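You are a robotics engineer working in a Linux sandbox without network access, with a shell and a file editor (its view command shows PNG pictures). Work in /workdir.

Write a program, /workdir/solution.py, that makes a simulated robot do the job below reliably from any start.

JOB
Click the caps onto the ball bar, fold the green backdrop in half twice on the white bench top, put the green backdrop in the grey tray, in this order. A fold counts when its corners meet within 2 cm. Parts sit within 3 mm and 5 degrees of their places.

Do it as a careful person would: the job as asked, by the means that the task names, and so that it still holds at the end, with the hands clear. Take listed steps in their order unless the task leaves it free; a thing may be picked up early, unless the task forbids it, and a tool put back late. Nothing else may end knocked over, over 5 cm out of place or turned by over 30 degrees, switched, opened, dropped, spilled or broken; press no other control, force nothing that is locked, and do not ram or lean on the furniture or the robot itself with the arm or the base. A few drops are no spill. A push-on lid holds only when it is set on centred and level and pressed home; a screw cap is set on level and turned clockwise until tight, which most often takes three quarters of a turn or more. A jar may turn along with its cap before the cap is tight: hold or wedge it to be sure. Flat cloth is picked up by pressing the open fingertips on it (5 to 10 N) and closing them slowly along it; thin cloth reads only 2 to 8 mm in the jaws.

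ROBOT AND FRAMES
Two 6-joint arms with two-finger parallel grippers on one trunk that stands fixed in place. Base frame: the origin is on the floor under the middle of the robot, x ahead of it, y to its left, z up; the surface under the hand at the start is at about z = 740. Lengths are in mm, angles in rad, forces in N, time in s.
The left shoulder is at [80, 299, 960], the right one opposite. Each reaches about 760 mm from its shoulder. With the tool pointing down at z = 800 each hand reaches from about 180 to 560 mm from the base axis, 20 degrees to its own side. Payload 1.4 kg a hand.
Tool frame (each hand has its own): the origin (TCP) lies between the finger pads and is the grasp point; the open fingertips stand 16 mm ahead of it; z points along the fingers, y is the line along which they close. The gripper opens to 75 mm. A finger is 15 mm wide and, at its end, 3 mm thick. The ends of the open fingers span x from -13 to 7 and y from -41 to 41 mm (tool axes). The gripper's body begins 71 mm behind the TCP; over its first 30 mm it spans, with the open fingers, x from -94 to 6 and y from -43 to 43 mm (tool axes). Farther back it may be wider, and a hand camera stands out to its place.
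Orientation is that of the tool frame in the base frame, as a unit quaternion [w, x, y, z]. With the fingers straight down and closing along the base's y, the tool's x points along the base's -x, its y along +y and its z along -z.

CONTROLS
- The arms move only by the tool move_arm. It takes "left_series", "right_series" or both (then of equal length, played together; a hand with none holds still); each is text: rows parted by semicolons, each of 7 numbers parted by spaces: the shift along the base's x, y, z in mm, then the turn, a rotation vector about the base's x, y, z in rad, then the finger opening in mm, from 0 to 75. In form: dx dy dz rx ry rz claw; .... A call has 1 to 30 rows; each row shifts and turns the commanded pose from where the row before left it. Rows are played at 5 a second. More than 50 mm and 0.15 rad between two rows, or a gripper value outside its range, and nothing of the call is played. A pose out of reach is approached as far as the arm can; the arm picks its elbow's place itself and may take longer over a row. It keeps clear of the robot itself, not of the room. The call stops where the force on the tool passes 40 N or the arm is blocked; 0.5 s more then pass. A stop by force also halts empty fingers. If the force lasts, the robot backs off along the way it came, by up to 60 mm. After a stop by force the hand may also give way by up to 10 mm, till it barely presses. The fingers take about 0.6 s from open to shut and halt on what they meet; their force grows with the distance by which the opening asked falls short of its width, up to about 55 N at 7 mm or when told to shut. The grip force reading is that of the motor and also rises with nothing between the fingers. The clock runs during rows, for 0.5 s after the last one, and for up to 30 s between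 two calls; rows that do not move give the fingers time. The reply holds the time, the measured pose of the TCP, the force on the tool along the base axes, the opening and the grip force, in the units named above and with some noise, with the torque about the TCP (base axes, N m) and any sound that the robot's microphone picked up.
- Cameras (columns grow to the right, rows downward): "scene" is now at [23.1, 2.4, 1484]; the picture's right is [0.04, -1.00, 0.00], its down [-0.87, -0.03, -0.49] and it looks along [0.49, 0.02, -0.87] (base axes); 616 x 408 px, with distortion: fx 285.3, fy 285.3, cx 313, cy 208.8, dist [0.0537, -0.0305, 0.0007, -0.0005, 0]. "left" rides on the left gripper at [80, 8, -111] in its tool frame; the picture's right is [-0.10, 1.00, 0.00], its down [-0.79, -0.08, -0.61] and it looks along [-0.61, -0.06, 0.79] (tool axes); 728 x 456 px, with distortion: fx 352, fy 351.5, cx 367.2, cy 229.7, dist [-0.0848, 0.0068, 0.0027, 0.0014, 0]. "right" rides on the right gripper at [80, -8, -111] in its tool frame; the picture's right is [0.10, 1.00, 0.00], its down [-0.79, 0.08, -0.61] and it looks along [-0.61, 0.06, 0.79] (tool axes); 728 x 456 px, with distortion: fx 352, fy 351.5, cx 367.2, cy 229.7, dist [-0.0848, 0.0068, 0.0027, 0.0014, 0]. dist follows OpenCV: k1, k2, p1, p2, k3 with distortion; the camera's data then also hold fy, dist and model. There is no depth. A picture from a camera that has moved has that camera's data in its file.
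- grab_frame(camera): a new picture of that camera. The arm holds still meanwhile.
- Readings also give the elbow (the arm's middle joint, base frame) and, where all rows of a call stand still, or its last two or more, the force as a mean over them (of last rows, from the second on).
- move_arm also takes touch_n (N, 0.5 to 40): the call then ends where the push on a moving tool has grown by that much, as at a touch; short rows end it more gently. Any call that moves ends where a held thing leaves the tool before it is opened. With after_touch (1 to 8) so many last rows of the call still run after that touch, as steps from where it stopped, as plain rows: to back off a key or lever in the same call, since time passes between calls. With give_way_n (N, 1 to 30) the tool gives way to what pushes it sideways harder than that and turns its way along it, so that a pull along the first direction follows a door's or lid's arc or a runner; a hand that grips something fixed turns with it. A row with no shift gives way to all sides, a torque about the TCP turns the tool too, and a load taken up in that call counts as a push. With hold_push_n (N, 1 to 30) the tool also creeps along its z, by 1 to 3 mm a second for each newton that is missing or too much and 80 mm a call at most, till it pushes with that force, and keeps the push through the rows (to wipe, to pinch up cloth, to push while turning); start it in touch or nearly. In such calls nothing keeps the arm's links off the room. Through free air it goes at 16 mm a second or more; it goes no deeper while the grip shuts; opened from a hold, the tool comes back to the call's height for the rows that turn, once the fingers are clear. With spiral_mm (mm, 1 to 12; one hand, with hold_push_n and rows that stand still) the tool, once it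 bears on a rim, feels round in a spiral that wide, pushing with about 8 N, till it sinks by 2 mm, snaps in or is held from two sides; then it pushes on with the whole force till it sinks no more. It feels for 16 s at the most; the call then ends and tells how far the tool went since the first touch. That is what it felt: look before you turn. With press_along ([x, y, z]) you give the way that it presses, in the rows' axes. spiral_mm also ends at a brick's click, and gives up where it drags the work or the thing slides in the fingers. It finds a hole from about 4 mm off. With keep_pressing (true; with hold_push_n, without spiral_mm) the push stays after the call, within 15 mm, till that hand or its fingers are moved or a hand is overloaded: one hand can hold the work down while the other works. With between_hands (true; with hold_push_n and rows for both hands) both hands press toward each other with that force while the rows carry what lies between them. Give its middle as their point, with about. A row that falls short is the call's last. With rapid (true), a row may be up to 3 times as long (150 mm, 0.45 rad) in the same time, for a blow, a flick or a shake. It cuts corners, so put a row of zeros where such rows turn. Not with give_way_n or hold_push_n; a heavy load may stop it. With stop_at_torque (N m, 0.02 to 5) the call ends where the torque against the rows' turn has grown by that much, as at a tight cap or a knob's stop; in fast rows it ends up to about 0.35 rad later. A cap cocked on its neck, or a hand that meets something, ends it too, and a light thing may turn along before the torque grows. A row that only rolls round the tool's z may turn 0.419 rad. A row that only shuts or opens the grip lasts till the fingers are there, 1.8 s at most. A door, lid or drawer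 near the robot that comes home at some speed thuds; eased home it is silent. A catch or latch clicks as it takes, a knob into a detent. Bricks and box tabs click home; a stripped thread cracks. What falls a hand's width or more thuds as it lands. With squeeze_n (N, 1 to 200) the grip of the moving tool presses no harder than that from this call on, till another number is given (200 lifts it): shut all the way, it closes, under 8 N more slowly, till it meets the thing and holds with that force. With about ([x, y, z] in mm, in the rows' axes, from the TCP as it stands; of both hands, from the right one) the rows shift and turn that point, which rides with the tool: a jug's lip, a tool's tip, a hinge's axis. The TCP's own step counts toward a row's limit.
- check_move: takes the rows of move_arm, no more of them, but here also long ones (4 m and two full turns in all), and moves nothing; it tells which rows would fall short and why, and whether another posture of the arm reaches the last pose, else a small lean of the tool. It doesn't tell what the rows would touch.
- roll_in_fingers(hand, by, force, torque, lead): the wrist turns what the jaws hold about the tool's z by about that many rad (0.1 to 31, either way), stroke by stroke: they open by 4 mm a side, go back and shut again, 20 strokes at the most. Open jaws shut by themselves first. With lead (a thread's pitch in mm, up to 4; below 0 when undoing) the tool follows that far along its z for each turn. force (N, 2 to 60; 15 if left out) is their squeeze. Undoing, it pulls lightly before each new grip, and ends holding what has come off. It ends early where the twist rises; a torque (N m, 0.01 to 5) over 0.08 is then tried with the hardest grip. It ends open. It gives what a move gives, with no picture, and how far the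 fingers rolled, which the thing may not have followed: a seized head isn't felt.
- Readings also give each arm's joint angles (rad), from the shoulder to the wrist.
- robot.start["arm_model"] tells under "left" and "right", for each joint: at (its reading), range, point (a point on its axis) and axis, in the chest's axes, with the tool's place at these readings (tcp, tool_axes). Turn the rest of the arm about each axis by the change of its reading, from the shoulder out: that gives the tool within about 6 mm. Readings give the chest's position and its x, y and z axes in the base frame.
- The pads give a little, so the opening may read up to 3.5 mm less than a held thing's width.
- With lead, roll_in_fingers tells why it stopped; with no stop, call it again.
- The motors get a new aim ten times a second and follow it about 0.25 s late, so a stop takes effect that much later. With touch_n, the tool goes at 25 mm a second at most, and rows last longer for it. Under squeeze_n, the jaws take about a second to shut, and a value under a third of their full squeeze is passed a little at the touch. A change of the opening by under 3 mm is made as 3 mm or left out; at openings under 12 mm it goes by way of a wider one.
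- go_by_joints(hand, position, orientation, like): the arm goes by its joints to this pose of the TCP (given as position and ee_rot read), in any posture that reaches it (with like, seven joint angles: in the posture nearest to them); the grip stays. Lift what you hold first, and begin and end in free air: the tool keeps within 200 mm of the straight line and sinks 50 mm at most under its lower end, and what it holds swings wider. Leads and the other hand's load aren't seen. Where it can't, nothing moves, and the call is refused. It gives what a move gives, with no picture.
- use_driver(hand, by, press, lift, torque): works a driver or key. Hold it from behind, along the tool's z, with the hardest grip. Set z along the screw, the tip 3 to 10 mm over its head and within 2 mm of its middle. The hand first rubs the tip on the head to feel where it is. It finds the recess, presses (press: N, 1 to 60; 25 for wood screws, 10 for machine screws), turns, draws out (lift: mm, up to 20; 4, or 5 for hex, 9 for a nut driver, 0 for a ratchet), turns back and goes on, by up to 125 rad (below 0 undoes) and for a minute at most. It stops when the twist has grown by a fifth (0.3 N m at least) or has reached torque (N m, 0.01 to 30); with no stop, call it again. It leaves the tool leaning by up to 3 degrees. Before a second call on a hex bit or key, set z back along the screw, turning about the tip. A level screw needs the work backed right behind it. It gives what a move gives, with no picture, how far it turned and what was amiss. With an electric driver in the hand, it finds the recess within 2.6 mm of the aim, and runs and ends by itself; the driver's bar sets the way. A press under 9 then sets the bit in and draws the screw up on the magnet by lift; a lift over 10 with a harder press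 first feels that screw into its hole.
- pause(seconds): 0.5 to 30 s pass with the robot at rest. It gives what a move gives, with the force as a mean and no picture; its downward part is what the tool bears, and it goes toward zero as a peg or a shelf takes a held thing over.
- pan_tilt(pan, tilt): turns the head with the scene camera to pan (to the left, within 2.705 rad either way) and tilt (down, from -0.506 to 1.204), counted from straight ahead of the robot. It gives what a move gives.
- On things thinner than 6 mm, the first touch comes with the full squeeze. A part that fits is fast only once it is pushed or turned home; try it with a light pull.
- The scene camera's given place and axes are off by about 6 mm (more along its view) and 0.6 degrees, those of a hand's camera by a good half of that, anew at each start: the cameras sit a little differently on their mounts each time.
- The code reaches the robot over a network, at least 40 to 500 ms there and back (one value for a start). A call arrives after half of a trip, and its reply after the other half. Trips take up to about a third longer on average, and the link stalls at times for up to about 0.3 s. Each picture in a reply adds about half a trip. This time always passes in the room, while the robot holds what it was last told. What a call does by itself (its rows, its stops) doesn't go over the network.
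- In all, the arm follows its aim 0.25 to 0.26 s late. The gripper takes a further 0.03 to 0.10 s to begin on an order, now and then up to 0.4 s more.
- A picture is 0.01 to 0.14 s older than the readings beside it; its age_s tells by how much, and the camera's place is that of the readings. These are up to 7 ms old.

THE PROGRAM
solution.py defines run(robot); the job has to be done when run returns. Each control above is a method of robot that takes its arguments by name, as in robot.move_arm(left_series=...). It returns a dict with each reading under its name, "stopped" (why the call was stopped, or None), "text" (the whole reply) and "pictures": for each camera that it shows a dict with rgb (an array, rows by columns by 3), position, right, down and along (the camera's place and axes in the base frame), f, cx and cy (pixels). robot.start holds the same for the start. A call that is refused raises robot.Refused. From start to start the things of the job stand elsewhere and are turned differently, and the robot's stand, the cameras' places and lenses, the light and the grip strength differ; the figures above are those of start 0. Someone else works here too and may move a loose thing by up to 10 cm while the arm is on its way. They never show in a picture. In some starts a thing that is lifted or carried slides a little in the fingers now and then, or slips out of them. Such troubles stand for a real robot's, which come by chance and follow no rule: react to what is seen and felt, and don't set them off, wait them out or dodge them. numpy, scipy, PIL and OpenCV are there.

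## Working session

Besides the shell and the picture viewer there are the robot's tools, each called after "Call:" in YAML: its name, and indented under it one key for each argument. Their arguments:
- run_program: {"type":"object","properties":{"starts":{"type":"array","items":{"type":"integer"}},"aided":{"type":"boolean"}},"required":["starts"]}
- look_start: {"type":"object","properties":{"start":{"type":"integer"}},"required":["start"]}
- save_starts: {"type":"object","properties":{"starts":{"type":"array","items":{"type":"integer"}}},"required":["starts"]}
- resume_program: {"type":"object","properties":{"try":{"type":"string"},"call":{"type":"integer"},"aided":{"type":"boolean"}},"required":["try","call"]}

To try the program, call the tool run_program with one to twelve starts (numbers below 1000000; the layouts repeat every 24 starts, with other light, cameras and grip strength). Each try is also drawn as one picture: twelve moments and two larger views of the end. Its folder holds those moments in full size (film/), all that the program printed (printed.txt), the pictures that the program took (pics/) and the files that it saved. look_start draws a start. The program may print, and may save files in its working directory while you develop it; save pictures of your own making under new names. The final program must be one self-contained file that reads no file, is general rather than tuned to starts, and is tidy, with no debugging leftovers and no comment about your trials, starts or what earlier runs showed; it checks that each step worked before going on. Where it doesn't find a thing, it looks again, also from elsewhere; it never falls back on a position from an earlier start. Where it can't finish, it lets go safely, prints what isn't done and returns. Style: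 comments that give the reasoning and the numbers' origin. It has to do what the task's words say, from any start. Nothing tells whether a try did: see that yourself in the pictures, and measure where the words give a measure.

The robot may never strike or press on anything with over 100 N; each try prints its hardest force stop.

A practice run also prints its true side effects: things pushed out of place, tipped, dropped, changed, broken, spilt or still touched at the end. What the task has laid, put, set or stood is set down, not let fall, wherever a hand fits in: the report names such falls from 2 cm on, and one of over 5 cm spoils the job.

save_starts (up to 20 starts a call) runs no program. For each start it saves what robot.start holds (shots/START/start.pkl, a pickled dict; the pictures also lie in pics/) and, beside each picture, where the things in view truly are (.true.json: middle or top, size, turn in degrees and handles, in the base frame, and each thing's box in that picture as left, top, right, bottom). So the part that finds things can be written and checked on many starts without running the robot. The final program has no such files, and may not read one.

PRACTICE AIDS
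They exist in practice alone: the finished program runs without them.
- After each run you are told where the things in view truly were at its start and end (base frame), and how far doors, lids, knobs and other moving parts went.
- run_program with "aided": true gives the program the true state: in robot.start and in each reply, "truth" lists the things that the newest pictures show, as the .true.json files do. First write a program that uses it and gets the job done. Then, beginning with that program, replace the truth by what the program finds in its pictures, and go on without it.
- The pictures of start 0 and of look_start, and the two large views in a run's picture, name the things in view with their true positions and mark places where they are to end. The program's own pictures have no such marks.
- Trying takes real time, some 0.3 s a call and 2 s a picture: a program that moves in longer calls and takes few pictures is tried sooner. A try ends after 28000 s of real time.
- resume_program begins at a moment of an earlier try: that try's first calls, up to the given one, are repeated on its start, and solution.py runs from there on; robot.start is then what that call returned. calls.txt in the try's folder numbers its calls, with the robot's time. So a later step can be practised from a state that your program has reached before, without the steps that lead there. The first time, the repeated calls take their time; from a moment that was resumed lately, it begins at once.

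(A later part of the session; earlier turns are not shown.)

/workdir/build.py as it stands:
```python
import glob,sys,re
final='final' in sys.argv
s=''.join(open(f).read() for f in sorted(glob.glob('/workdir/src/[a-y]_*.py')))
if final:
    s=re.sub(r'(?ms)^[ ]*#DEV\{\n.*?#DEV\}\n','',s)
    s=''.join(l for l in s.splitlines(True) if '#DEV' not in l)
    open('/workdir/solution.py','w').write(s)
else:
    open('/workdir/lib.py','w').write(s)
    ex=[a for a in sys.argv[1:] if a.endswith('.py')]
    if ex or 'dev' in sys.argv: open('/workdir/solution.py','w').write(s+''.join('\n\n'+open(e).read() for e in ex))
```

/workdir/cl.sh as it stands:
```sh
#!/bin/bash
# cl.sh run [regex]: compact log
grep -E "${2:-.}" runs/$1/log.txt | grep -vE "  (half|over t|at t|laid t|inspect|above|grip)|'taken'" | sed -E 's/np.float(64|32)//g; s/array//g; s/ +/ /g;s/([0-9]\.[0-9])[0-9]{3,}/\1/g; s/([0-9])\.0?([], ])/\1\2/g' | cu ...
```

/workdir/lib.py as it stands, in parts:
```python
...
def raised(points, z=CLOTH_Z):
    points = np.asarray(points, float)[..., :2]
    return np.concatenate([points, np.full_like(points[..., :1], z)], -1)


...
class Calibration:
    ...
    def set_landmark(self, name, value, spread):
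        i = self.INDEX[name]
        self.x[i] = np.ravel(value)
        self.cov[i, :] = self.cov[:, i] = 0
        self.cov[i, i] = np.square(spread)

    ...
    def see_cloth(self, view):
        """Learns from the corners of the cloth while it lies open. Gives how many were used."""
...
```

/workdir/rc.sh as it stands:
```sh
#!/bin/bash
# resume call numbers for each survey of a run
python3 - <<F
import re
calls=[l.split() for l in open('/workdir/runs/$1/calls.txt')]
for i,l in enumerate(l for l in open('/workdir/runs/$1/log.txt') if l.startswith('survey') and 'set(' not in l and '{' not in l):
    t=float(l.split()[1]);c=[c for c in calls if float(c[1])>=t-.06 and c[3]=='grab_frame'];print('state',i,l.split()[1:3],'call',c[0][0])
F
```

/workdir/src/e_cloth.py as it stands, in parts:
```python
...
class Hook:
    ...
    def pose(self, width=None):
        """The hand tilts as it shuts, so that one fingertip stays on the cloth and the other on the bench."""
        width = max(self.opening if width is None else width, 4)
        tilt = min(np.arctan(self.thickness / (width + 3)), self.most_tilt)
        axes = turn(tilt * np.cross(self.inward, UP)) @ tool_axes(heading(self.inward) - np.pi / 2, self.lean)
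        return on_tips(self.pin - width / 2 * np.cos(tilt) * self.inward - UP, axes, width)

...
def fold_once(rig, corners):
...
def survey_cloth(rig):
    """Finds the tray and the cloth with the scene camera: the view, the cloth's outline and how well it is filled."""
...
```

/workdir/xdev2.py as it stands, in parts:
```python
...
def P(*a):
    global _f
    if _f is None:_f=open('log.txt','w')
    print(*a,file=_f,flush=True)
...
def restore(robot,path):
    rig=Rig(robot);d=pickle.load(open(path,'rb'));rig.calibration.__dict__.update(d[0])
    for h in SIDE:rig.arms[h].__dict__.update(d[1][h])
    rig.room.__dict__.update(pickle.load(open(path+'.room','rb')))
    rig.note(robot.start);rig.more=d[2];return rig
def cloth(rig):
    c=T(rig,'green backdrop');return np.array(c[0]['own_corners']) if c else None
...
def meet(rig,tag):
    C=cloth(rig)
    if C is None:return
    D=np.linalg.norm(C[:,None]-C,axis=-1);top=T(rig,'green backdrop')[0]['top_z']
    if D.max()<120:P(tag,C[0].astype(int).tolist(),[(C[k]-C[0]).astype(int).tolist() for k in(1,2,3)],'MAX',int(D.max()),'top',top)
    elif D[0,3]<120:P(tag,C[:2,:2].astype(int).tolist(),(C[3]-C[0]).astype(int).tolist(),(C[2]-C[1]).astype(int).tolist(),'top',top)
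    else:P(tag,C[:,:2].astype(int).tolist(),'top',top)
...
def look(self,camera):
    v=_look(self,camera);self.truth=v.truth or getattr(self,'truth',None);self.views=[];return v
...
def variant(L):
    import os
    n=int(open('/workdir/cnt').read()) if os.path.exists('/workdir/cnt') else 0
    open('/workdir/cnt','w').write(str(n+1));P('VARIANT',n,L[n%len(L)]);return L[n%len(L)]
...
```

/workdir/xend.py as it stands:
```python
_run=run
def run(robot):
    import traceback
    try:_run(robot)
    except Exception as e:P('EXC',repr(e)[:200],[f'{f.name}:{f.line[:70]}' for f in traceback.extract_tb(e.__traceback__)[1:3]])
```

View /workdir/v/a.png

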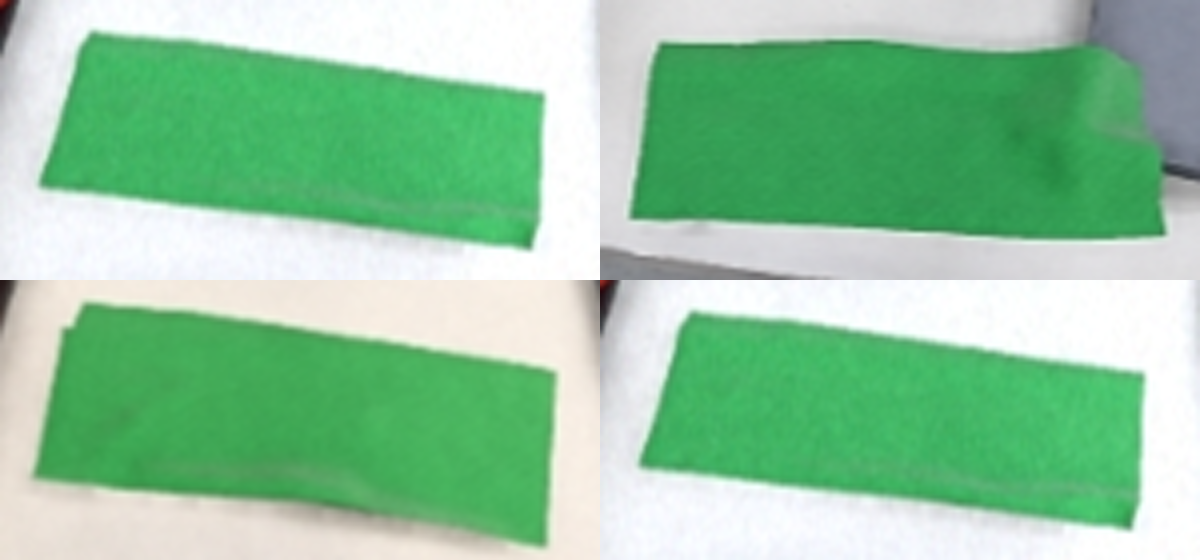

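```bash
cd /workdir; cat > pin.py <<'E'
import cv2,glob,numpy as np,sys
# after-pinch hand pictures: the last left picture of a run and the right one after it
ims=[]
for d in sys.argv[1:]:
    num=lambda f:int(f.split('/')[-1].split('_')[0])
    l=sorted(glob.glob(f'runs/{d}/pics/*left.png'),key=num)[-1];r=[f for f in sorted(glob.glob(f'runs/{d}/pics/*right.png'),key=num) if num(f)>num(l)][0]
    ims.append(np.vstack([cv2.resize(cv2.imread(f)[90:330,200:530],None,fx=.95,fy=.95) for f in (l,r)]))
cv2.imwrite('v/a.png',np.hstack(ims))
E
python3 pin.py 197_start9 197_start18 197_start19 197_start14; for s in 9 18 19 14; do W=150 ./cl.sh 197_start$s "pinch plan|hover|press|pinched|hang|strip plan" | head -12 | grep -A9 -B0 "hover" | head -6; done
```

```text
 hover [2, 2] [(2, (0.7)), (2, (0.6))] [True, True] [[-4, 0], [-4, 2], [-4, 3], [-6, 4]]
 press left [-2.8 0.7 1.4] [-0.2 0.5 0.1] 15.0
 press right [-0.4 2.6 0 ] [0 0.1 0.1] 16.1
 pinched t 474.6 l e[-3 -0 0] w1.9 r e[-2 0 -1] w2.2
 strip plan [366 65.5 0 ] [10 10 10 10] 300
 hang t 483.1 l e[-6 0 -7] w1.9 r e[-2 4 -3] w2.2
 hover [2, 2] [(2, (0.3)), (2, (0.5))] [True, True] [[-2, -1], [-2, 2], [-3, 2], [-4, 3]]
 press left [-2 -0.6 -0.6] [-0.2 0.4 -0.2] 15.4
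 press right [-3.9 0 0.9] [-0.2 0.3 -0 ] 15.5
 pinched t 463.1 l e[-2 1 -1] w1.9 r e[-3 1 -1] w5.7
 strip plan [342 20.3 8 ] [ 9.2 10 7.9 -5.7] 300
 hang t 470.6 l e[-1 2 -2] w1.9 r e[-4 -1 -7] w1.9
 hover [2, 2] [(2, (0.9)), (2, (1.4))] [True, True] [[-4, 0], [-3, -1], [-3, 0], [-5, 4]]
 press left [-5.2 0.5 2.9] [ 0.6 0.3 -0.2] 16.8
 press right [-1.8 -0.6 0.7] [ 0 0.4 -0.3] 15.3
 pinched t 623.9 l e[-7 1 1] w2.6 r e[-0 -0 0] w5.5
 strip plan [342 23.3 0 ] [10 10 10 10] 300
 hang t 631.6 l e[-3 -2 -3] w2.4 r e[-3 -2 -4] w1.9
 hover [1, 2] [(1, (1.7)), (2, (0.5))] [True, True] [[-3, 0], [-2, 3], [0, 3], [-3, 6]]
 press left [-1.5 0.1 0.5] [-0.1 0.1 0.1] 15.2
 press right [-4 1.6 1.5] [-0.2 0.5 0.4] 16.5
 pinched t 512 l e[-2 -0 -0] w4.9 r e[-2 1 1] w5.8
 strip plan [366 69.5 -4 ] [ 9.9 10 7.9 10 ] 300
 hang t 519.6 l e[-2 -0 -2] w2 r e[-3 2 -3] w2.0
```

View /workdir/v/a.png

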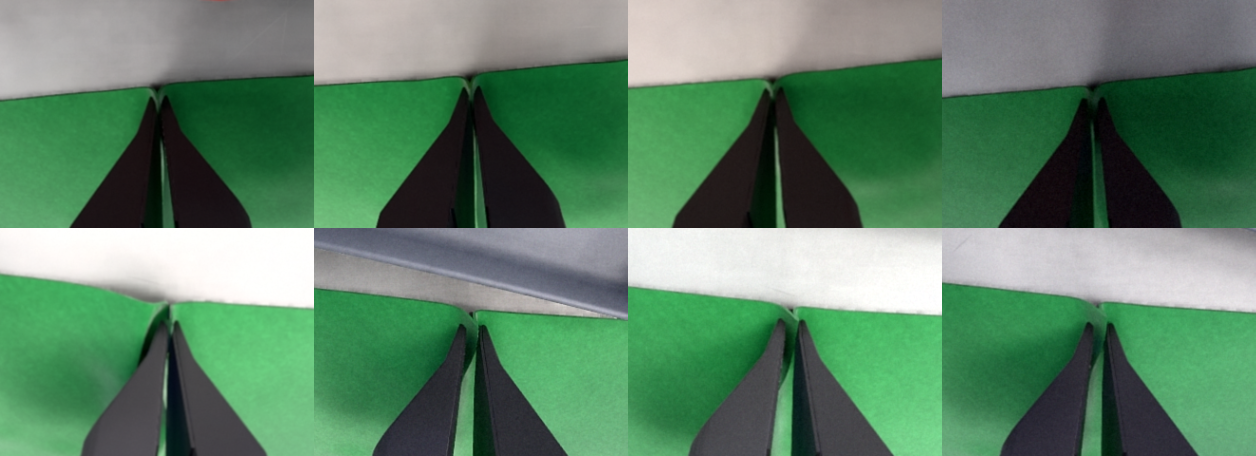

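```bash
cd /workdir; for s in 18 9; do ./rc.sh 197_start$s | head -4; done; cat > x85.py <<'E'
_carry=carry
def carry(rig,ways,step):
    for k in range(len(ways['left'])):
        _carry(rig,{h:w[k:k+1] for h,w in ways.items()},step);rig.look('scene');C=cloth(rig);t=[a.pose[0]+16*a.pose[1][:,2] for a in rig.arms.values()]
        P('  at',(t[0]-[0,0,740]).round(),*[(C[k]-t[j]).round() for k,j in((0,0),(3,0),(1,1),(2,1))],[a.width for a in rig.arms.values()])
def run(robot):
    path,kw=variant(VAR);globals().update(kw)
    rig=restore(robot,'/workdir/runs/'+path)
    view,corners,fill=survey_cloth(rig)
    rig.calibration.set_landmark("cloth", corners[:, :2], 6.0);rig.calibration.see_cloth(view)
    fold_once(rig,raised(rig.calibration.cloth));survey_cloth(rig);meet(rig,'END')
E
```

```text
state 0 ['344.5', '0'] call 200
state 1 ['436.8', '0'] call 257
state 2 ['487.8', '1'] call 290
state 3 ['526.8', '2'] call 317
state 0 ['354.1', '0'] call 201
state 1 ['451.6', '0'] call 259
state 2 ['502.0', '1'] call 292
state 3 ['538.4', '2'] call 314
```

```bash
cd /workdir && ls && cat b.sh && cat x85.py && cat xv.py && wc -l src/*.py
```

```text
__pycache__
b.sh
build.py
cams.pkl
cl.sh
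cm.py
cr.py
crop.py
dev.py
fing.pkl
fitcam.py
fiterr.py
fiterr0.py
fiterr2.py
fitfing.py
fitgeo.py
gc.py
k0.py
kin.py
l3.sh
lay.py
lg.sh
lib.py
mont.py
p2.sh
pc.sh
pics
pin.py
pk.sh
plan.py
rc.sh
rs.sh
runs
s2.sh
shots
show.sh
sn.sh
solution.py
src
src_bak_0330
src_bak_0545
src_bak_0710
src_bak_0845
start0
sum.py
sw.sh
t1.py
t10.py
t11.py
t12.py
t13.py
t14.py
t15.py
t16.py
t17.py
t18.py
t19.py
t2.py
t20.py
t21.py
t22.py
t23.py
t24.py
t25.py
t26.py
t27.py
t28.py
t29.py
t3.py
t30.py
t31.py
t32.py
t33.py
t34.py
t35.py
t36.py
t37.py
t38.py
t39.py
t4.py
t40.py
t41.py
t42.py
t43.py
t44.py
t45.py
t46.py
t5.py
t6.py
t7.py
t8.py
t9.py
tab.py
v
vis.py
x1.py
x10.py
x11.py
x12.py
x13.py
x14.py
x15.py
x16.py
x17.py
x18.py
x19.py
x2.py
x20.py
x21.py
x22.py
x23.py
x24.py
x25.py
x26.py
x27.py
x28.py
x29.py
x3.py
x30.py
x31.py
x32.py
x33.py
x34.py
x35.py
x36.py
x37.py
x38.py
x39.py
x4.py
x40.py
x41.py
x42.py
x43.py
x44.py
x45.py
x46.py
x47.py
x48.py
x49.py
x5.py
x50.py
x51.py
x52.py
x53.py
x54.py
x55.py
x56.py
x57.py
x58.py
x59.py
x6.py
x60.py
x61.py
x62.py
x63.py
x64.py
x65.py
x66.py
x67.py
x7.py
x70.py
x71.py
x72.py
x73.py
x74.py
x75.py
x76.py
x77.py
x78.py
x79.py
x8.py
x80.py
x81.py
x82.py
x83.py
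x84.py
x85.py
x9.py
xdev.py
xdev2.py
xend.py
xh.py
xv.py
#!/bin/bash
cd /workdir; rm -f cnt; python3 build.py xdev2.py $@ xend.py
_carry=carry
def carry(rig,ways,step):
    for k in range(len(ways['left'])):
        _carry(rig,{h:w[k:k+1] for h,w in ways.items()},step);rig.look('scene');C=cloth(rig);t=[a.pose[0]+16*a.pose[1][:,2] for a in rig.arms.values()]
        P('  at',(t[0]-[0,0,740]).round(),*[(C[k]-t[j]).round() for k,j in((0,0),(3,0),(1,1),(2,1))],[a.width for a in rig.arms.values()])
def run(robot):
    path,kw=variant(VAR);globals().update(kw)
    rig=restore(robot,'/workdir/runs/'+path)
    view,corners,fill=survey_cloth(rig)
    rig.calibration.set_landmark("cloth", corners[:, :2], 6.0);rig.calibration.see_cloth(view)
    fold_once(rig,raised(rig.calibration.cloth));survey_cloth(rig);meet(rig,'END')
A=dict(FOLD_BITE=52,FOLD_THICK=3.5)
VAR=[(4,A),(1,A),(8,A)]
   151 src/a_base.py
   714 src/b_vision.py
   120 src/b_zroom.py
   402 src/c_motion.py
   401 src/d_caps.py
   484 src/e_cloth.py
    24 src/f_main.py
  2296 total
```

```bash
cd /workdir && cat src/e_cloth.py
```

```text
# --------------------------------------------------------------------------------------
# Handling cloth. It is limp, slides easily on the bench but not on itself, and keeps a
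# crease wherever it has been pinched; so no pinch is made at a corner that has to lie flat.
# --------------------------------------------------------------------------------------

DEPTH, WIDTH = 308.0, 388.0  # of the open cloth, pulled flat
ONE_LAYER, TWO_LAYERS = 0.8, 2.4  # the jaws read 1.4 to 2 mm on one pinched layer, 3 or more on two
EASY = 10.0  # an ease that is as good as any more
FOLD_HAND = "right"  # makes the second fold, and is the only one that reaches the tray


def on_tips(points, axes, opening=8.0):
    """The pose that has the middle of the fingertips over a point, and their lowest corner at its height."""
    lowest = (grid((-7, 7), (-opening / 2, opening / 2), [16]) @ axes[2]).min()
    return points - np.r_[16 * axes[:2, 2], lowest], axes


def rate_poses(rig, hand, options, opening):
    """For each option, a list of poses, the ease of the hardest of them. A stretched arm
    cannot press evenly, so the last 15 mm of its reach do not count."""
    poses = tuple(np.array([pose[i] for option in options for pose in option]) for i in (0, 1))
    ease = rig.room.ease(hand, shifted(poses, 6 * UP), opening)
    spare = rig.calibration.motor_angles(hand, poses)[1]
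    return np.minimum(np.minimum(ease, spare - 15), EASY).reshape(len(options), -1).min(1)


def easiest(rig, hand, options, opening):
    """The first of the options that is about as easy as any."""
    return options[(rate_poses(rig, hand, options, opening) - 0.1 * np.arange(len(options))).argmax()]


def room_round(room, corners):
    """How far an outline on the bench stays from other things."""
    border = np.linspace(corners, np.roll(corners, -1, 0), 12).reshape(-1, 3)
    return room.distance(raised(border, BENCH_Z + 10)).min()


def press(rig, poses, opening, force, hover=11):
    """Sets the fingertips down at {hand: pose} and leans on them. Gives the poses at the heights reached."""
    rig.lines({hand: [shifted(pose, (hover + z) * UP) for z in (7, 3, 0)] for hand, pose in poses.items()}, 15, opening)
    for hand, pose in poses.items():
        rig.settle(hand, shifted(pose, hover * UP), tries=3)
    rows = {}
    for hand, pose in poses.items():
        arm = rig.arms[hand]
        rows[hand] = [arm.step_to(arm.angles(shifted(pose, share * hover * UP)), opening) for share in (0.65, 0.3, 0)]
        rows[hand] += [arm.step_to(arm.goal, opening, arm.give(-share * force * UP)) for share in (0.5, 1, 1)]
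    rig.play(rows)
    for h, p in poses.items(): P("  press", h, rig.arms[h].pose[0] - p[0], turn_between(p[1], rig.arms[h].pose[1]) / DEG, rig.arms[h].force[2])  #DEV
    return {hand: shifted(pose, (rig.arms[hand].pose[0][2] - pose[0][2]) * UP) for hand, pose in poses.items()}


def lift_off(rig, hands, opening=None):
    """Lets go of the cloth, if an opening is given, and lifts the hands from it."""
    if opening is not None:
        rig.grip({hand: opening for hand in hands}, rows=1)
    rig.lines({hand: [shifted(rig.arms[hand].target, z * UP) for z in (15, 70)] for hand in hands}, 15)


def shut_slowly(rig, hands, opening):
    """Shuts pressed-down fingers 8 mm at a time, so that the cloth between them rises in a ridge."""
    commands = {hand: inverse(hand, *rig.arms[hand].told)[0] for hand in hands}
    for width in [*np.arange(opening - 8, 14, -8), 0]:
        try:
            rig.grip({hand: width for hand in hands}, rows=1)
        except Stopped:  # the ridge giving way feels to the robot as if a held thing had left it
            rig.play({hand: [rig.arms[hand].rows_to(commands[hand], width)] for hand in hands})


class Hook:
    """A grasp at an edge: one fingertip pins the cloth `bite` mm in, and the other comes along the
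    bench from `gap` mm off the edge and pushes the cloth up between them."""

    def __init__(self, edge, inward, lean, bite, gap, thickness, most_tilt):
        self.pin, self.inward, self.lean = edge + bite * inward, inward, lean
        self.opening, self.thickness, self.most_tilt = bite + gap, thickness, most_tilt

    def pose(self, width=None):
        """The hand tilts as it shuts, so that one fingertip stays on the cloth and the other on the bench."""
        width = max(self.opening if width is None else width, 4)
        tilt = min(np.arctan(self.thickness / (width + 3)), self.most_tilt)
        axes = turn(tilt * np.cross(self.inward, UP)) @ tool_axes(heading(self.inward) - np.pi / 2, self.lean)
        return on_tips(self.pin - width / 2 * np.cos(tilt) * self.inward - UP, axes, width)

    def set_down(self, rig, force, within):
        """Presses the fingertips down, and again while the bite is off by more than `within` mm."""
        arm, aim = rig.arms[FOLD_HAND], self.pose()
        for tries_left in (3, 2, 1, 0):
            self.sink = press(rig, {FOLD_HAND: aim}, self.opening, force)[FOLD_HAND][0] - aim[0]
            self.miss = (arm.pose[0] - self.pose()[0]) @ self.inward
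            if abs(self.miss) < within or not tries_left:
                return
            rig.line(FOLD_HAND, shifted(aim, 14 * UP))
            aim = shifted(aim, -0.6 * self.miss * self.inward)

    def shut(self, rig, force):
        """Shuts the fingers while the hand follows them, a row ahead as it lags. Gives the pose reached."""
        arm = rig.arms[FOLD_HAND]
        widths = [*np.arange(self.opening - 4, 11, -4), 0, 0]
        for _ in range(3):
            push = arm.give(self.inward - force * UP)
            try:
                rig.play({FOLD_HAND: [arm.step_to(arm.angles(shifted(self.pose(width - 4), self.sink)), width, push) for width in widths]})
                break
            except Stopped:
                widths = [0, 0]
        return shifted(self.pose(0), self.sink)


def holds_cloth(rig, hands, least=ONE_LAYER):
    return all(rig.arms[hand].width > least for hand in hands)


def carry(rig, ways, step):
    """Takes the held cloth along {hand: poses}; raises Stopped if it has left a hand."""
    rig.lines(ways, step)
    if not holds_cloth(rig, ways):
        raise Stopped("the cloth has slipped out")


# --------------------------------------------------------------------------------------
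# The first fold. Both hands pinch the middles of the two sides and lift; the halves then
# hang together with their corners met, and are laid down trailing away from the robot.
# --------------------------------------------------------------------------------------

PINCH_OPENING, PINCH_INSET = 40.0, 14.0
PINCH_TILTS = np.array([0, 6, 12]) * DEG  # fingers tilted inward reach farther
# The fingertips' way, as (distance beyond the fold's final line, height, forward lean): up till
# the cloth hangs free beyond its final end, then down a ramp that draws the end into its place.
DRAPE = [(169, 154, 22), (199, 174, 26), (189, 154, 26), (114, 109, 22), (40, 28, 25), (15, 8, 35)]


def side_pinch(hand, corners, tilt):
    yaw = frame_of(corners)[2]
    spot = from_frame([*corners[[0, 3] if hand == "left" else [1, 2], :2].mean(0), yaw], [0, -SIDE[hand] * PINCH_INSET, CLOTH_Z])
    return on_tips(spot, tool_axes(yaw - SIDE[hand] * np.pi / 2, tilt), PINCH_OPENING)


def drape_poses(hand, fold, span, tilt, way=DRAPE):
    """`fold` is the frame at the middle of the fold's final line."""
    return [on_tips(from_frame(fold, [x, SIDE[hand] * span / 2, CLOTH_Z + z]),
                    tool_axes(fold[2] - SIDE[hand] * np.pi / 2, tilt, SIDE[hand] * lean * DEG), 0) for x, z, lean in way]


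def draw_spots(corners):
    """Where each hand presses to draw the open cloth nearer."""
    frame = frame_of(corners)
    return {hand: from_frame(frame, [22 - size_of(corners)[0] / 2, 140 * s, CLOTH_Z]) for hand, s in SIDE.items()}


def plan_pinch(rig, corners):
    """Where the open cloth should lie to be pinched (None if it can stay), and each hand's tilt."""
    room, frame = rig.room, frame_of(corners)
    moves = [(pull, pull * slant, share) for pull in np.arange(25, 151, 12.5) for slant in (-0.3, 0, 0.3) for share in (0, 0.5, 1)]
    places = [from_frame(frame + [-pull, aside, -share * np.clip(frame[2], -pull / 300, pull / 300)], in_frame(frame, corners))
              for pull, aside, share in moves]
    least = min(room_round(room, corners), 15)
    places = [corners] + [place for place in places if room_round(room, place) >= least
                          and room.inside_bench(np.array(list(draw_spots(place).values()))).min() > 12]
    ratings = {hand: rate_poses(rig, hand, [[side_pinch(hand, place, tilt)] for place in places for tilt in PINCH_TILTS],
                                PINCH_OPENING).reshape(len(places), -1) - 10 * PINCH_TILTS for hand in SIDE}
    effort = np.array([np.linalg.norm(place - corners, axis=1).max() for place in places])
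    best = (np.min([r.max(1) for r in ratings.values()], 0) - 0.01 * effort - 2.5 * (effort > 0)).argmax()
    P("  pinch plan", frame / [1, 1, DEG], frame_of(places[best]) / [1, 1, DEG], *[r[i] for i in {0, best} for r in ratings.values()])  #DEV
    return places[best] if best else None, {hand: PINCH_TILTS[ratings[hand][best].argmax()] for hand in SIDE}


def draw_near(rig, corners, place):
    """Slides the open cloth to a place under two shut hands; pulled by its near edge, it stays flat."""
    ways = {}
    for hand, s in SIDE.items():
        ways[hand] = easiest(rig, hand, [[on_tips(draw_spots(c)[hand], tool_axes(frame_of(c)[2] - s * yaw * DEG, lean * DEG))
                                          for c in (corners, place)] for lean in (0, 15) for yaw in (45, 90, 0)], 0)
        rig.travel(hand, shifted(ways[hand][0], 60 * UP), 0)
    if not all(lies_at(rig.look(hand), corners) for hand in SIDE):
        return
    pressed = press(rig, {hand: way[0] for hand, way in ways.items()}, 0, 6)
    rows = {hand: [] for hand in SIDE}
    for share in [*np.linspace(0, 1, int(np.abs(place - corners).max() / 5) + 2), 1]:
        for hand, arm in rig.arms.items():
            pose = shifted(blend(*ways[hand], share), pressed[hand][0] - ways[hand][0][0])
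            rows[hand].append(arm.step_to(arm.angles(pose), 0, arm.give(-6 * UP)))
    rig.play(rows)
    lift_off(rig, SIDE)


def plan_strip(rig, corners, span, tilts):
    """The frame at the middle of the first fold's line that suits both folds best."""
    room, middle = rig.room, frame_of(corners)
    folds = grid(np.arange(270, 440, 12), middle[1] + np.arange(-90, 91, 15), np.arange(-16, 9, 4) * DEG)
    strips = [rectangle([*from_frame(fold, [DEPTH / 4, 0, 0])[:2], fold[2]], DEPTH / 2, WIDTH) for fold in folds]
    free = np.array([min(room_round(room, strip) - 15, room.inside_bench(strip).min()) for strip in strips])
    some = np.argsort(-np.minimum(free, 18) + 0.01 * np.abs(folds[:, 0] - 330))[:300]
    ratings = [rate_poses(rig, hand, [drape_poses(hand, folds[k], span, tilts[hand], DRAPE[1::4]) for k in some], 0) for hand in SIDE]
    ratings.append(np.max([rate_poses(rig, FOLD_HAND, [second_fold_poses(room, strips[k], lean)[0] for k in some], 20) - 30 * lean
                           for lean in END_LEANS], 0))
    ratings.append(np.minimum(free[some] / 1.8, EASY))
    cost = 0.01 * np.abs(folds[some, 1] - middle[1]) + 0.005 * np.abs(folds[some, 0] - 330) + 2 * np.abs(folds[some, 2])
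    best = (np.min(ratings, 0) + 0.2 * np.sum(ratings, 0) - cost).argmax()
    P("  strip plan", folds[some[best]] / [1, 1, DEG], np.array(ratings)[:, best], len(some))  #DEV
    return folds[some[best]]


def fold_once(rig, corners):
    calibration = rig.calibration
    place, tilts = plan_pinch(rig, corners)
    if place is not None:
        return draw_near(rig, corners, place)
    for hand in SIDE:
        rig.travel(hand, shifted(side_pinch(hand, corners, tilts[hand]), 70 * UP), PINCH_OPENING)
    views = [rig.look(hand) for hand in SIDE]
    seen = [calibration.see_cloth(view) for view in views]
    corners = raised(calibration.cloth)
    P("  hover", seen, [getattr(v, "cloth_fit", 0) for v in views], [lies_at(v, corners) for v in views], off(rig, corners))  #DEV
    if not (any(seen) and all(lies_at(view, corners) for view in views)):
        return  # it has been moved
    poses = {hand: side_pinch(hand, corners, tilts[hand]) for hand in SIDE}
    press(rig, poses, PINCH_OPENING, 11, hover=9)
    if not all(lies_at(rig.look(hand), corners) for hand in SIDE):
        return lift_off(rig, SIDE)
    shut_slowly(rig, SIDE, PINCH_OPENING)
    tips = [arm.pose[0] + 16 * arm.pose[1][:, 2] for arm in rig.arms.values()]
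    span = np.linalg.norm(tips[0] - tips[1]) - 2
    st(rig, "  pinched")  #DEV
    pinch_log(rig, corners, tips)  #DEV
    if not holds_cloth(rig, SIDE):
        return lift_off(rig, SIDE, PINCH_OPENING)
    carry(rig, {hand: [shifted(rig.arms[hand].target, 30 * UP)] for hand in SIDE}, 15)
    fold = plan_strip(rig, corners, span, tilts)
    ways = {hand: drape_poses(hand, fold, span, tilts[hand]) for hand in SIDE}
    carry(rig, {hand: way[:2] for hand, way in ways.items()}, 20)
    rig.note(rig.robot.pause(seconds=1))  # for the swinging to die down
    st(rig, "  hang")  #DEV
    for part, step in ((slice(2, 4), 10), (slice(4, 5), 20), (slice(5, 6), 10)):
        carry(rig, {hand: way[part] for hand, way in ways.items()}, step)
    rig.grip({hand: 30 for hand in SIDE}, rows=1)
    rig.lines({hand: [shifted(way[-1], z * UP - 25 * level(fold[2])) for z in (25, 90)] for hand, way in ways.items()})


# --------------------------------------------------------------------------------------
# The second fold. One hand takes the strip's right end and lays it onto the left end.
# --------------------------------------------------------------------------------------

END_BITE, END_GAP = 42.0, 8.0
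END_INSET = 72.0  # from the far edge; nearer to the corners, the crease would bend them up
END_LEANS = np.array([0, 4, 8, 12]) * DEG  # upright is best, but leaning forward reaches farther
SLIDE = 115.0  # by how much the strip follows the hand as its end is lifted
# The fold forms where the hanging end meets the bench when it swings over, and does not roll
# on after that. This height of the fingertips then puts the fold in the strip's middle.
TURN_HEIGHT = 197.0
# The fingertips' way from there, as (distance past their final place, height, lean to the left).
LAY = [(-125, TURN_HEIGHT - 25, 3), (-30, 45, 10), (13, 14, 12)]
AIM_X = 4.0


def far_frame(corners, k):
    """The frame at a far corner of an outline, with the far side along its y."""
    return np.r_[corners[k][:2], heading(corners[3] - corners[2]) - np.pi / 2]


def end_hook(corners, lean):
    edge = corners[2] + END_INSET * unit(corners[1] - corners[2])
    return Hook(edge, level(far_frame(corners, 2)[2] + np.pi / 2), lean, END_BITE, END_GAP, 2.0, 6 * DEG)


def lay_pose(end, y, z, side, lean):
    """`end` is the far_frame at the strip's left end."""
    return on_tips(from_frame(end, [AIM_X - END_INSET, y - END_BITE, CLOTH_Z + z]), tool_axes(end[2], lean, side * DEG))


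def second_fold_poses(room, strip, lean, share=1.0):
    """The hardest poses of the second fold, and how far the hand draws the strip toward the tray:
    this share of what it may. The fold stays 50 mm off the rim, to leave room for a finger."""
    gap = in_frame(room.tray, (strip[[0, 3]] + strip[[1, 2]]) / 2)[:, 1].min() - TRAY_HALF[1]
    draw = share * np.clip(gap - SLIDE - 80, 0, 120)
    end = far_frame(strip - (SLIDE + draw) * unit(strip[3] - strip[2]), 3)
    return [end_hook(strip, lean).pose(), lay_pose(end, *LAY[0], lean + 6 * DEG), lay_pose(end, *LAY[-1], lean + 6 * DEG)], draw


def least_lean(rig, pose_for, lean):
    """Of the poses that lean forward at least this much, the most upright one that is in reach."""
    poses = [pose_for(lean + more) for more in np.arange(0, 30, 2) * DEG]
    return poses[(np.minimum(rate_poses(rig, FOLD_HAND, [[pose] for pose in poses], 20), 2) - 0.01 * np.arange(len(poses))).argmax()]


def look_at_sides(rig, corners, doubt, sides):
    """The outline as the folding hand's camera sees it, or else the scene camera; None unless these sides show."""
    for camera in (FOLD_HAND, "scene"):
        view = rig.look(camera)
        found, seen = fit_outline(view, corners, doubt)
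        P("  sides", camera, seen, (found - corners)[:, :2].ravel(), off(rig, found))  #DEV
        if sides <= seen:
            return found
    return None


def fold_again(rig, corners):
    # The hanging end turns with the fingers, so their lean is kept as even as the arm's reach allows.
    plans = [(lean, *second_fold_poses(rig.room, corners, lean, share)) for lean in END_LEANS for share in (0.25, 0.5, 0.75, 1)]
    ratings = rate_poses(rig, FOLD_HAND, [poses for _, poses, _ in plans], 20)
    lean, _, draw = plans[(np.minimum(ratings, 7) - 0.1 * np.arange(len(plans))).argmax()]
    rig.travel(FOLD_HAND, shifted(end_hook(corners, lean + 3 * DEG).pose(), 80 * UP), END_BITE + END_GAP)
    corners = look_at_sides(rig, corners, 20, {RIGHT, FAR})
    if corners is None:
        return
    hook, yaw = end_hook(corners, lean), far_frame(corners, 2)[2]
    hook.set_down(rig, 13, 1.2)
    rig.look(FOLD_HAND)  #DEV
    pose = hook.shut(rig, 13)
    rig.line(FOLD_HAND, shifted(pose, 30 * UP))
    rig.look(FOLD_HAND); meet(rig, f"  hooked L{lean / DEG:.0f} draw{draw:.0f} r{ratings.max():.0f} miss{hook.miss:.1f} w{rig.arms[FOLD_HAND].width}")  #DEV
    if not holds_cloth(rig, [FOLD_HAND], TWO_LAYERS) or rig.arms[FOLD_HAND].width > 6:
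        rig.line(FOLD_HAND, shifted(pose, 8 * UP))
        return lift_off(rig, [FOLD_HAND], hook.opening)
    tips = raised(hook.pin) - draw * hook.inward
    carry(rig, {FOLD_HAND: [least_lean(rig, lambda a: on_tips(tips + TURN_HEIGHT * UP, tool_axes(yaw, a)), lean + 3 * DEG)]}, 20)
    flat = corners - (SLIDE + draw) * hook.inward  # only the strip's left end still lies flat
    flat[1:3] = flat[[0, 3]] - 150 * hook.inward
    flat = look_at_sides(rig, flat, 45, {LEFT, FAR})
    if flat is None:
        raise Stopped("the strip's other end is not to be seen")
    end = far_frame(flat, 3)
    x, y, _ = in_frame(end, tips)
    meet(rig, f"  turn x{x + END_INSET:.0f} y{y:.0f} rot{(end[2] - yaw) / DEG:.0f}")  #DEV
    way = [least_lean(rig, lambda a: lay_pose(end, *step, a), lean + more * DEG)
           for step, more in zip([(y + END_BITE, TURN_HEIGHT, 0), *LAY], (3, 6, 6, 6))]
    carry(rig, {FOLD_HAND: way}, 12)
    rig.look(FOLD_HAND); meet(rig, f"  down {[round(np.arcsin(p[1][0, 2]) / DEG) for p in way]}")  #DEV
    rig.grip({FOLD_HAND: 24}, rows=1)
    left = level(end[2] + np.pi / 2)
    rig.line(FOLD_HAND, *(shifted(way[-1], z * UP + y * left) for y, z in ((8, 10), (24, 25))), step=8)
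    lift_off(rig, [FOLD_HAND])


# The grasp leaves the flap's end turned back. It is stroked out toward the far corner, then twice
# toward the near one: (the pin's distance from the far edge and from the open end, the stroke's slant).
STROKES = [(25, 78, 0), (59, 105, 45), (99, 65, 45)]


def stroke(rig, corners, depth, back, slant):
    """Strokes the packet flat: one finger pins it, and the other sweeps away from it as the grip opens."""
    arm, end = rig.arms[FOLD_HAND], far_frame(corners, 3)
    yaw = end[2] + slant * DEG

    def poses(lean):
        axes = turn(3 * DEG * level(yaw)) @ tool_axes(yaw, lean)  # the sweeping finger rides a little higher
        pin = on_tips(from_frame(end, [-depth, -back, corners[3][2] + 5]), axes)
        return [shifted(pin, axes[:, 1] * width / 2) for width in (4, OPEN)]

    leans = np.arange(0, 42, 3) * DEG
    shut, spread = poses(leans[(rate_poses(rig, FOLD_HAND, [poses(lean) for lean in leans], OPEN) - leans).argmax()])
    rig.travel(FOLD_HAND, shifted(shut, 50 * UP), 0)
    sink = press(rig, {FOLD_HAND: shut}, 0, 5, hover=14)[FOLD_HAND][0] - shut[0]
    push = arm.give(-5 * UP)
    rig.play({FOLD_HAND: [arm.step_to(arm.angles(shifted(blend(shut, spread, (width - 4) / (OPEN - 4)), sink)), width, push)
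                          for width in (*np.arange(12, OPEN, 5), OPEN - 1)]})
    lift_off(rig, [FOLD_HAND])


# --------------------------------------------------------------------------------------
# Into the tray. The packet is drawn over the rim by its second fold, about half lifted:
# hanging free it would fall open, and drawn flat it would take the light tray along.
# --------------------------------------------------------------------------------------

FOLD_BITE, FOLD_GAP, FOLD_LEAN, FOLD_INSET = 52.0, 12.0, 5 * DEG, 77.0
STOW_SIDE, FOLD_THICK = -35, 4.7
STOW = [(170, 110, 1), (105, 128, 1), (55, 128, 1), (12, 95, 1), (-30, 40, 1), (-55, 12, 0.33)]  # the fingertips' y in the tray's frame, and height


def track_tray(rig, view):
    """Notes where a view shows the tray. True if it does."""
    room = rig.room
    # Until it has been seen, the tray is sought at the other end of the work place from the bar.
    found = find_tray(view, from_frame(room.frame, [30, -630, 0]) if room.tray is None else room.tray)
    P("  tray", view.camera, found is not None and found / [1, 1, DEG], view.tray_fit)  #DEV
    room.tray = room.tray if found is None else found
    return found is not None


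def in_tray(room, view, corners):
    """Whether all of an outline is seen through the tray's opening."""
    eye = view.pose[0]
    at_rim = eye + (corners - eye) * (eye[2] - TRAY_RIM) / (eye[2] - CLOTH_Z)
    return (np.abs(in_frame(room.tray, at_rim)[:, :2]) < TRAY_HALF + 5).all()


def fold_hook(room, corners):
    edge = corners[2] + FOLD_INSET * unit(corners[1] - corners[2])
    floor = TRAY_FLOOR - BENCH_Z if in_frame(room.tray, edge)[1] < TRAY_HALF[1] else 0
    return Hook(edge + floor * UP, level(frame_of(corners)[2] + np.pi / 2), FOLD_LEAN, FOLD_BITE, FOLD_GAP, FOLD_THICK, 12 * DEG)


def stow(rig, corners, least):
    room, opening = rig.room, FOLD_BITE + FOLD_GAP
    rig.travel(FOLD_HAND, shifted(fold_hook(room, corners).pose(), 80 * UP), opening)
    corners = look_at_sides(rig, corners, 20, {RIGHT})
    if corners is None:
        return
    hook = fold_hook(room, corners)
    hook.set_down(rig, 14, 3)
    pose = hook.shut(rig, 14)
    rig.look(FOLD_HAND); meet(rig, f"  slung w{rig.arms[FOLD_HAND].width}")  #DEV
    if not holds_cloth(rig, [FOLD_HAND], least):
        return lift_off(rig, [FOLD_HAND], opening)
    x, y, _ = in_frame(room.tray, hook.pin)
    way = []
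    for along, z, share in [(y - 3, 20, 0.5), (y - 40, 80, 1)] + [step for step in STOW if step[0] < y - 50]:
        tips = from_frame(room.tray, [x / 2 * (1 + np.clip((along - 92) / max(y - 92, 1), 0, 1)), along, CLOTH_Z + z])
        way.append(least_lean(rig, lambda a: on_tips(tips, tool_axes(room.tray[2], a, share * STOW_SIDE * DEG)), FOLD_LEAN))
    carry(rig, {FOLD_HAND: way[:2]}, 15); rig.look(FOLD_HAND); meet(rig, f"  up {[round(np.arcsin(p[1][0, 2]) / DEG) for p in way]}"); way = way[2:]  #DEV
    carry(rig, {FOLD_HAND: way}, 15)
    lift_off(rig, [FOLD_HAND], 26)


# --------------------------------------------------------------------------------------
# The cloth's part of the job
# --------------------------------------------------------------------------------------

def survey_cloth(rig):
    """Finds the tray and the cloth with the scene camera: the view, the cloth's outline and how well it is filled."""
    rig.go_home(*SIDE)
    for pan, tilt in HEAD_TURNS:
        rig.turn_head(pan, tilt)
        view = rig.look("scene")
        track_bar(rig, view)
        found = find_cloth(view, rig.room.inside_bench)
        if (track_tray(rig, view) or rig.room.tray is not None) and found is not None:
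            return view, fit_outline(view, found[0], 12)[0], found[1]
    raise Failure("the backdrop or the tray was not found")


def count_folds(corners, fill):
    """How often the cloth is folded in half, going by its outline; None if it has some other shape."""
    for folds, size in enumerate([(DEPTH, WIDTH), (DEPTH / 2, WIDTH), (DEPTH / 2, WIDTH / 2)]):
        if fill > 0.8 and np.abs(size_of(corners) - size).max() < 35:
            return folds
    return None


def calibrate_on_cloth(rig):
    """Calibrates the right arm, and ties it to the left one, on the open cloth's corners."""
    for hand, count in (("left", 3), ("right", 7)):
        target = from_frame(frame_of(raised(rig.calibration.cloth)), [-30, 90 * SIDE[hand], CLOTH_Z])
        done = calibrate(rig, hand, target, rig.calibration.see_cloth, count, (270, 340), 1.6)
        rig.go_home(hand)
        if not done:
            return False
    return True


def fold_and_stow(rig, done):
    """Does whatever the look of the cloth calls for, until it lies in the tray; notes its progress in `done`."""
    calibrated, strokes, stows = False, [], 0
    for _ in range(24):
        try:
            view, corners, fill = survey_cloth(rig)
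            folds = count_folds(corners, fill)
            P("survey", rig.reply["time"], folds, frame_of(corners) / [1, 1, DEG], size_of(corners), round(fill, 2)); meet(rig, f"  true{len(strokes)}")  #DEV
            dump(rig, f"state{_}.pkl", calibrated=calibrated)  #DEV
            if folds == 0:
                rig.calibration.set_landmark("cloth", corners[:, :2], 6.0)
                rig.calibration.see_cloth(view)
                calibrated = calibrated or calibrate_on_cloth(rig)
                if calibrated:
                    fold_once(rig, raised(rig.calibration.cloth))
            elif folds == 1:
                strokes = list(STROKES)
                fold_again(rig, corners)
            elif folds is None:
                raise Failure("the backdrop is rumpled")
            elif strokes:
                stroke(rig, corners, *strokes.pop(0))
            else:
                done.add("fold")
                if in_tray(rig.room, view, corners):
                    return done.add("stow")
                stows += 1
                stow(rig, corners, 5.5 if stows < 3 else ONE_LAYER)
        except Stopped as stop:
            P("STOPPED", stop)  #DEV
            let_go(rig)
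    raise Failure("the backdrop would not keep its shape")
```

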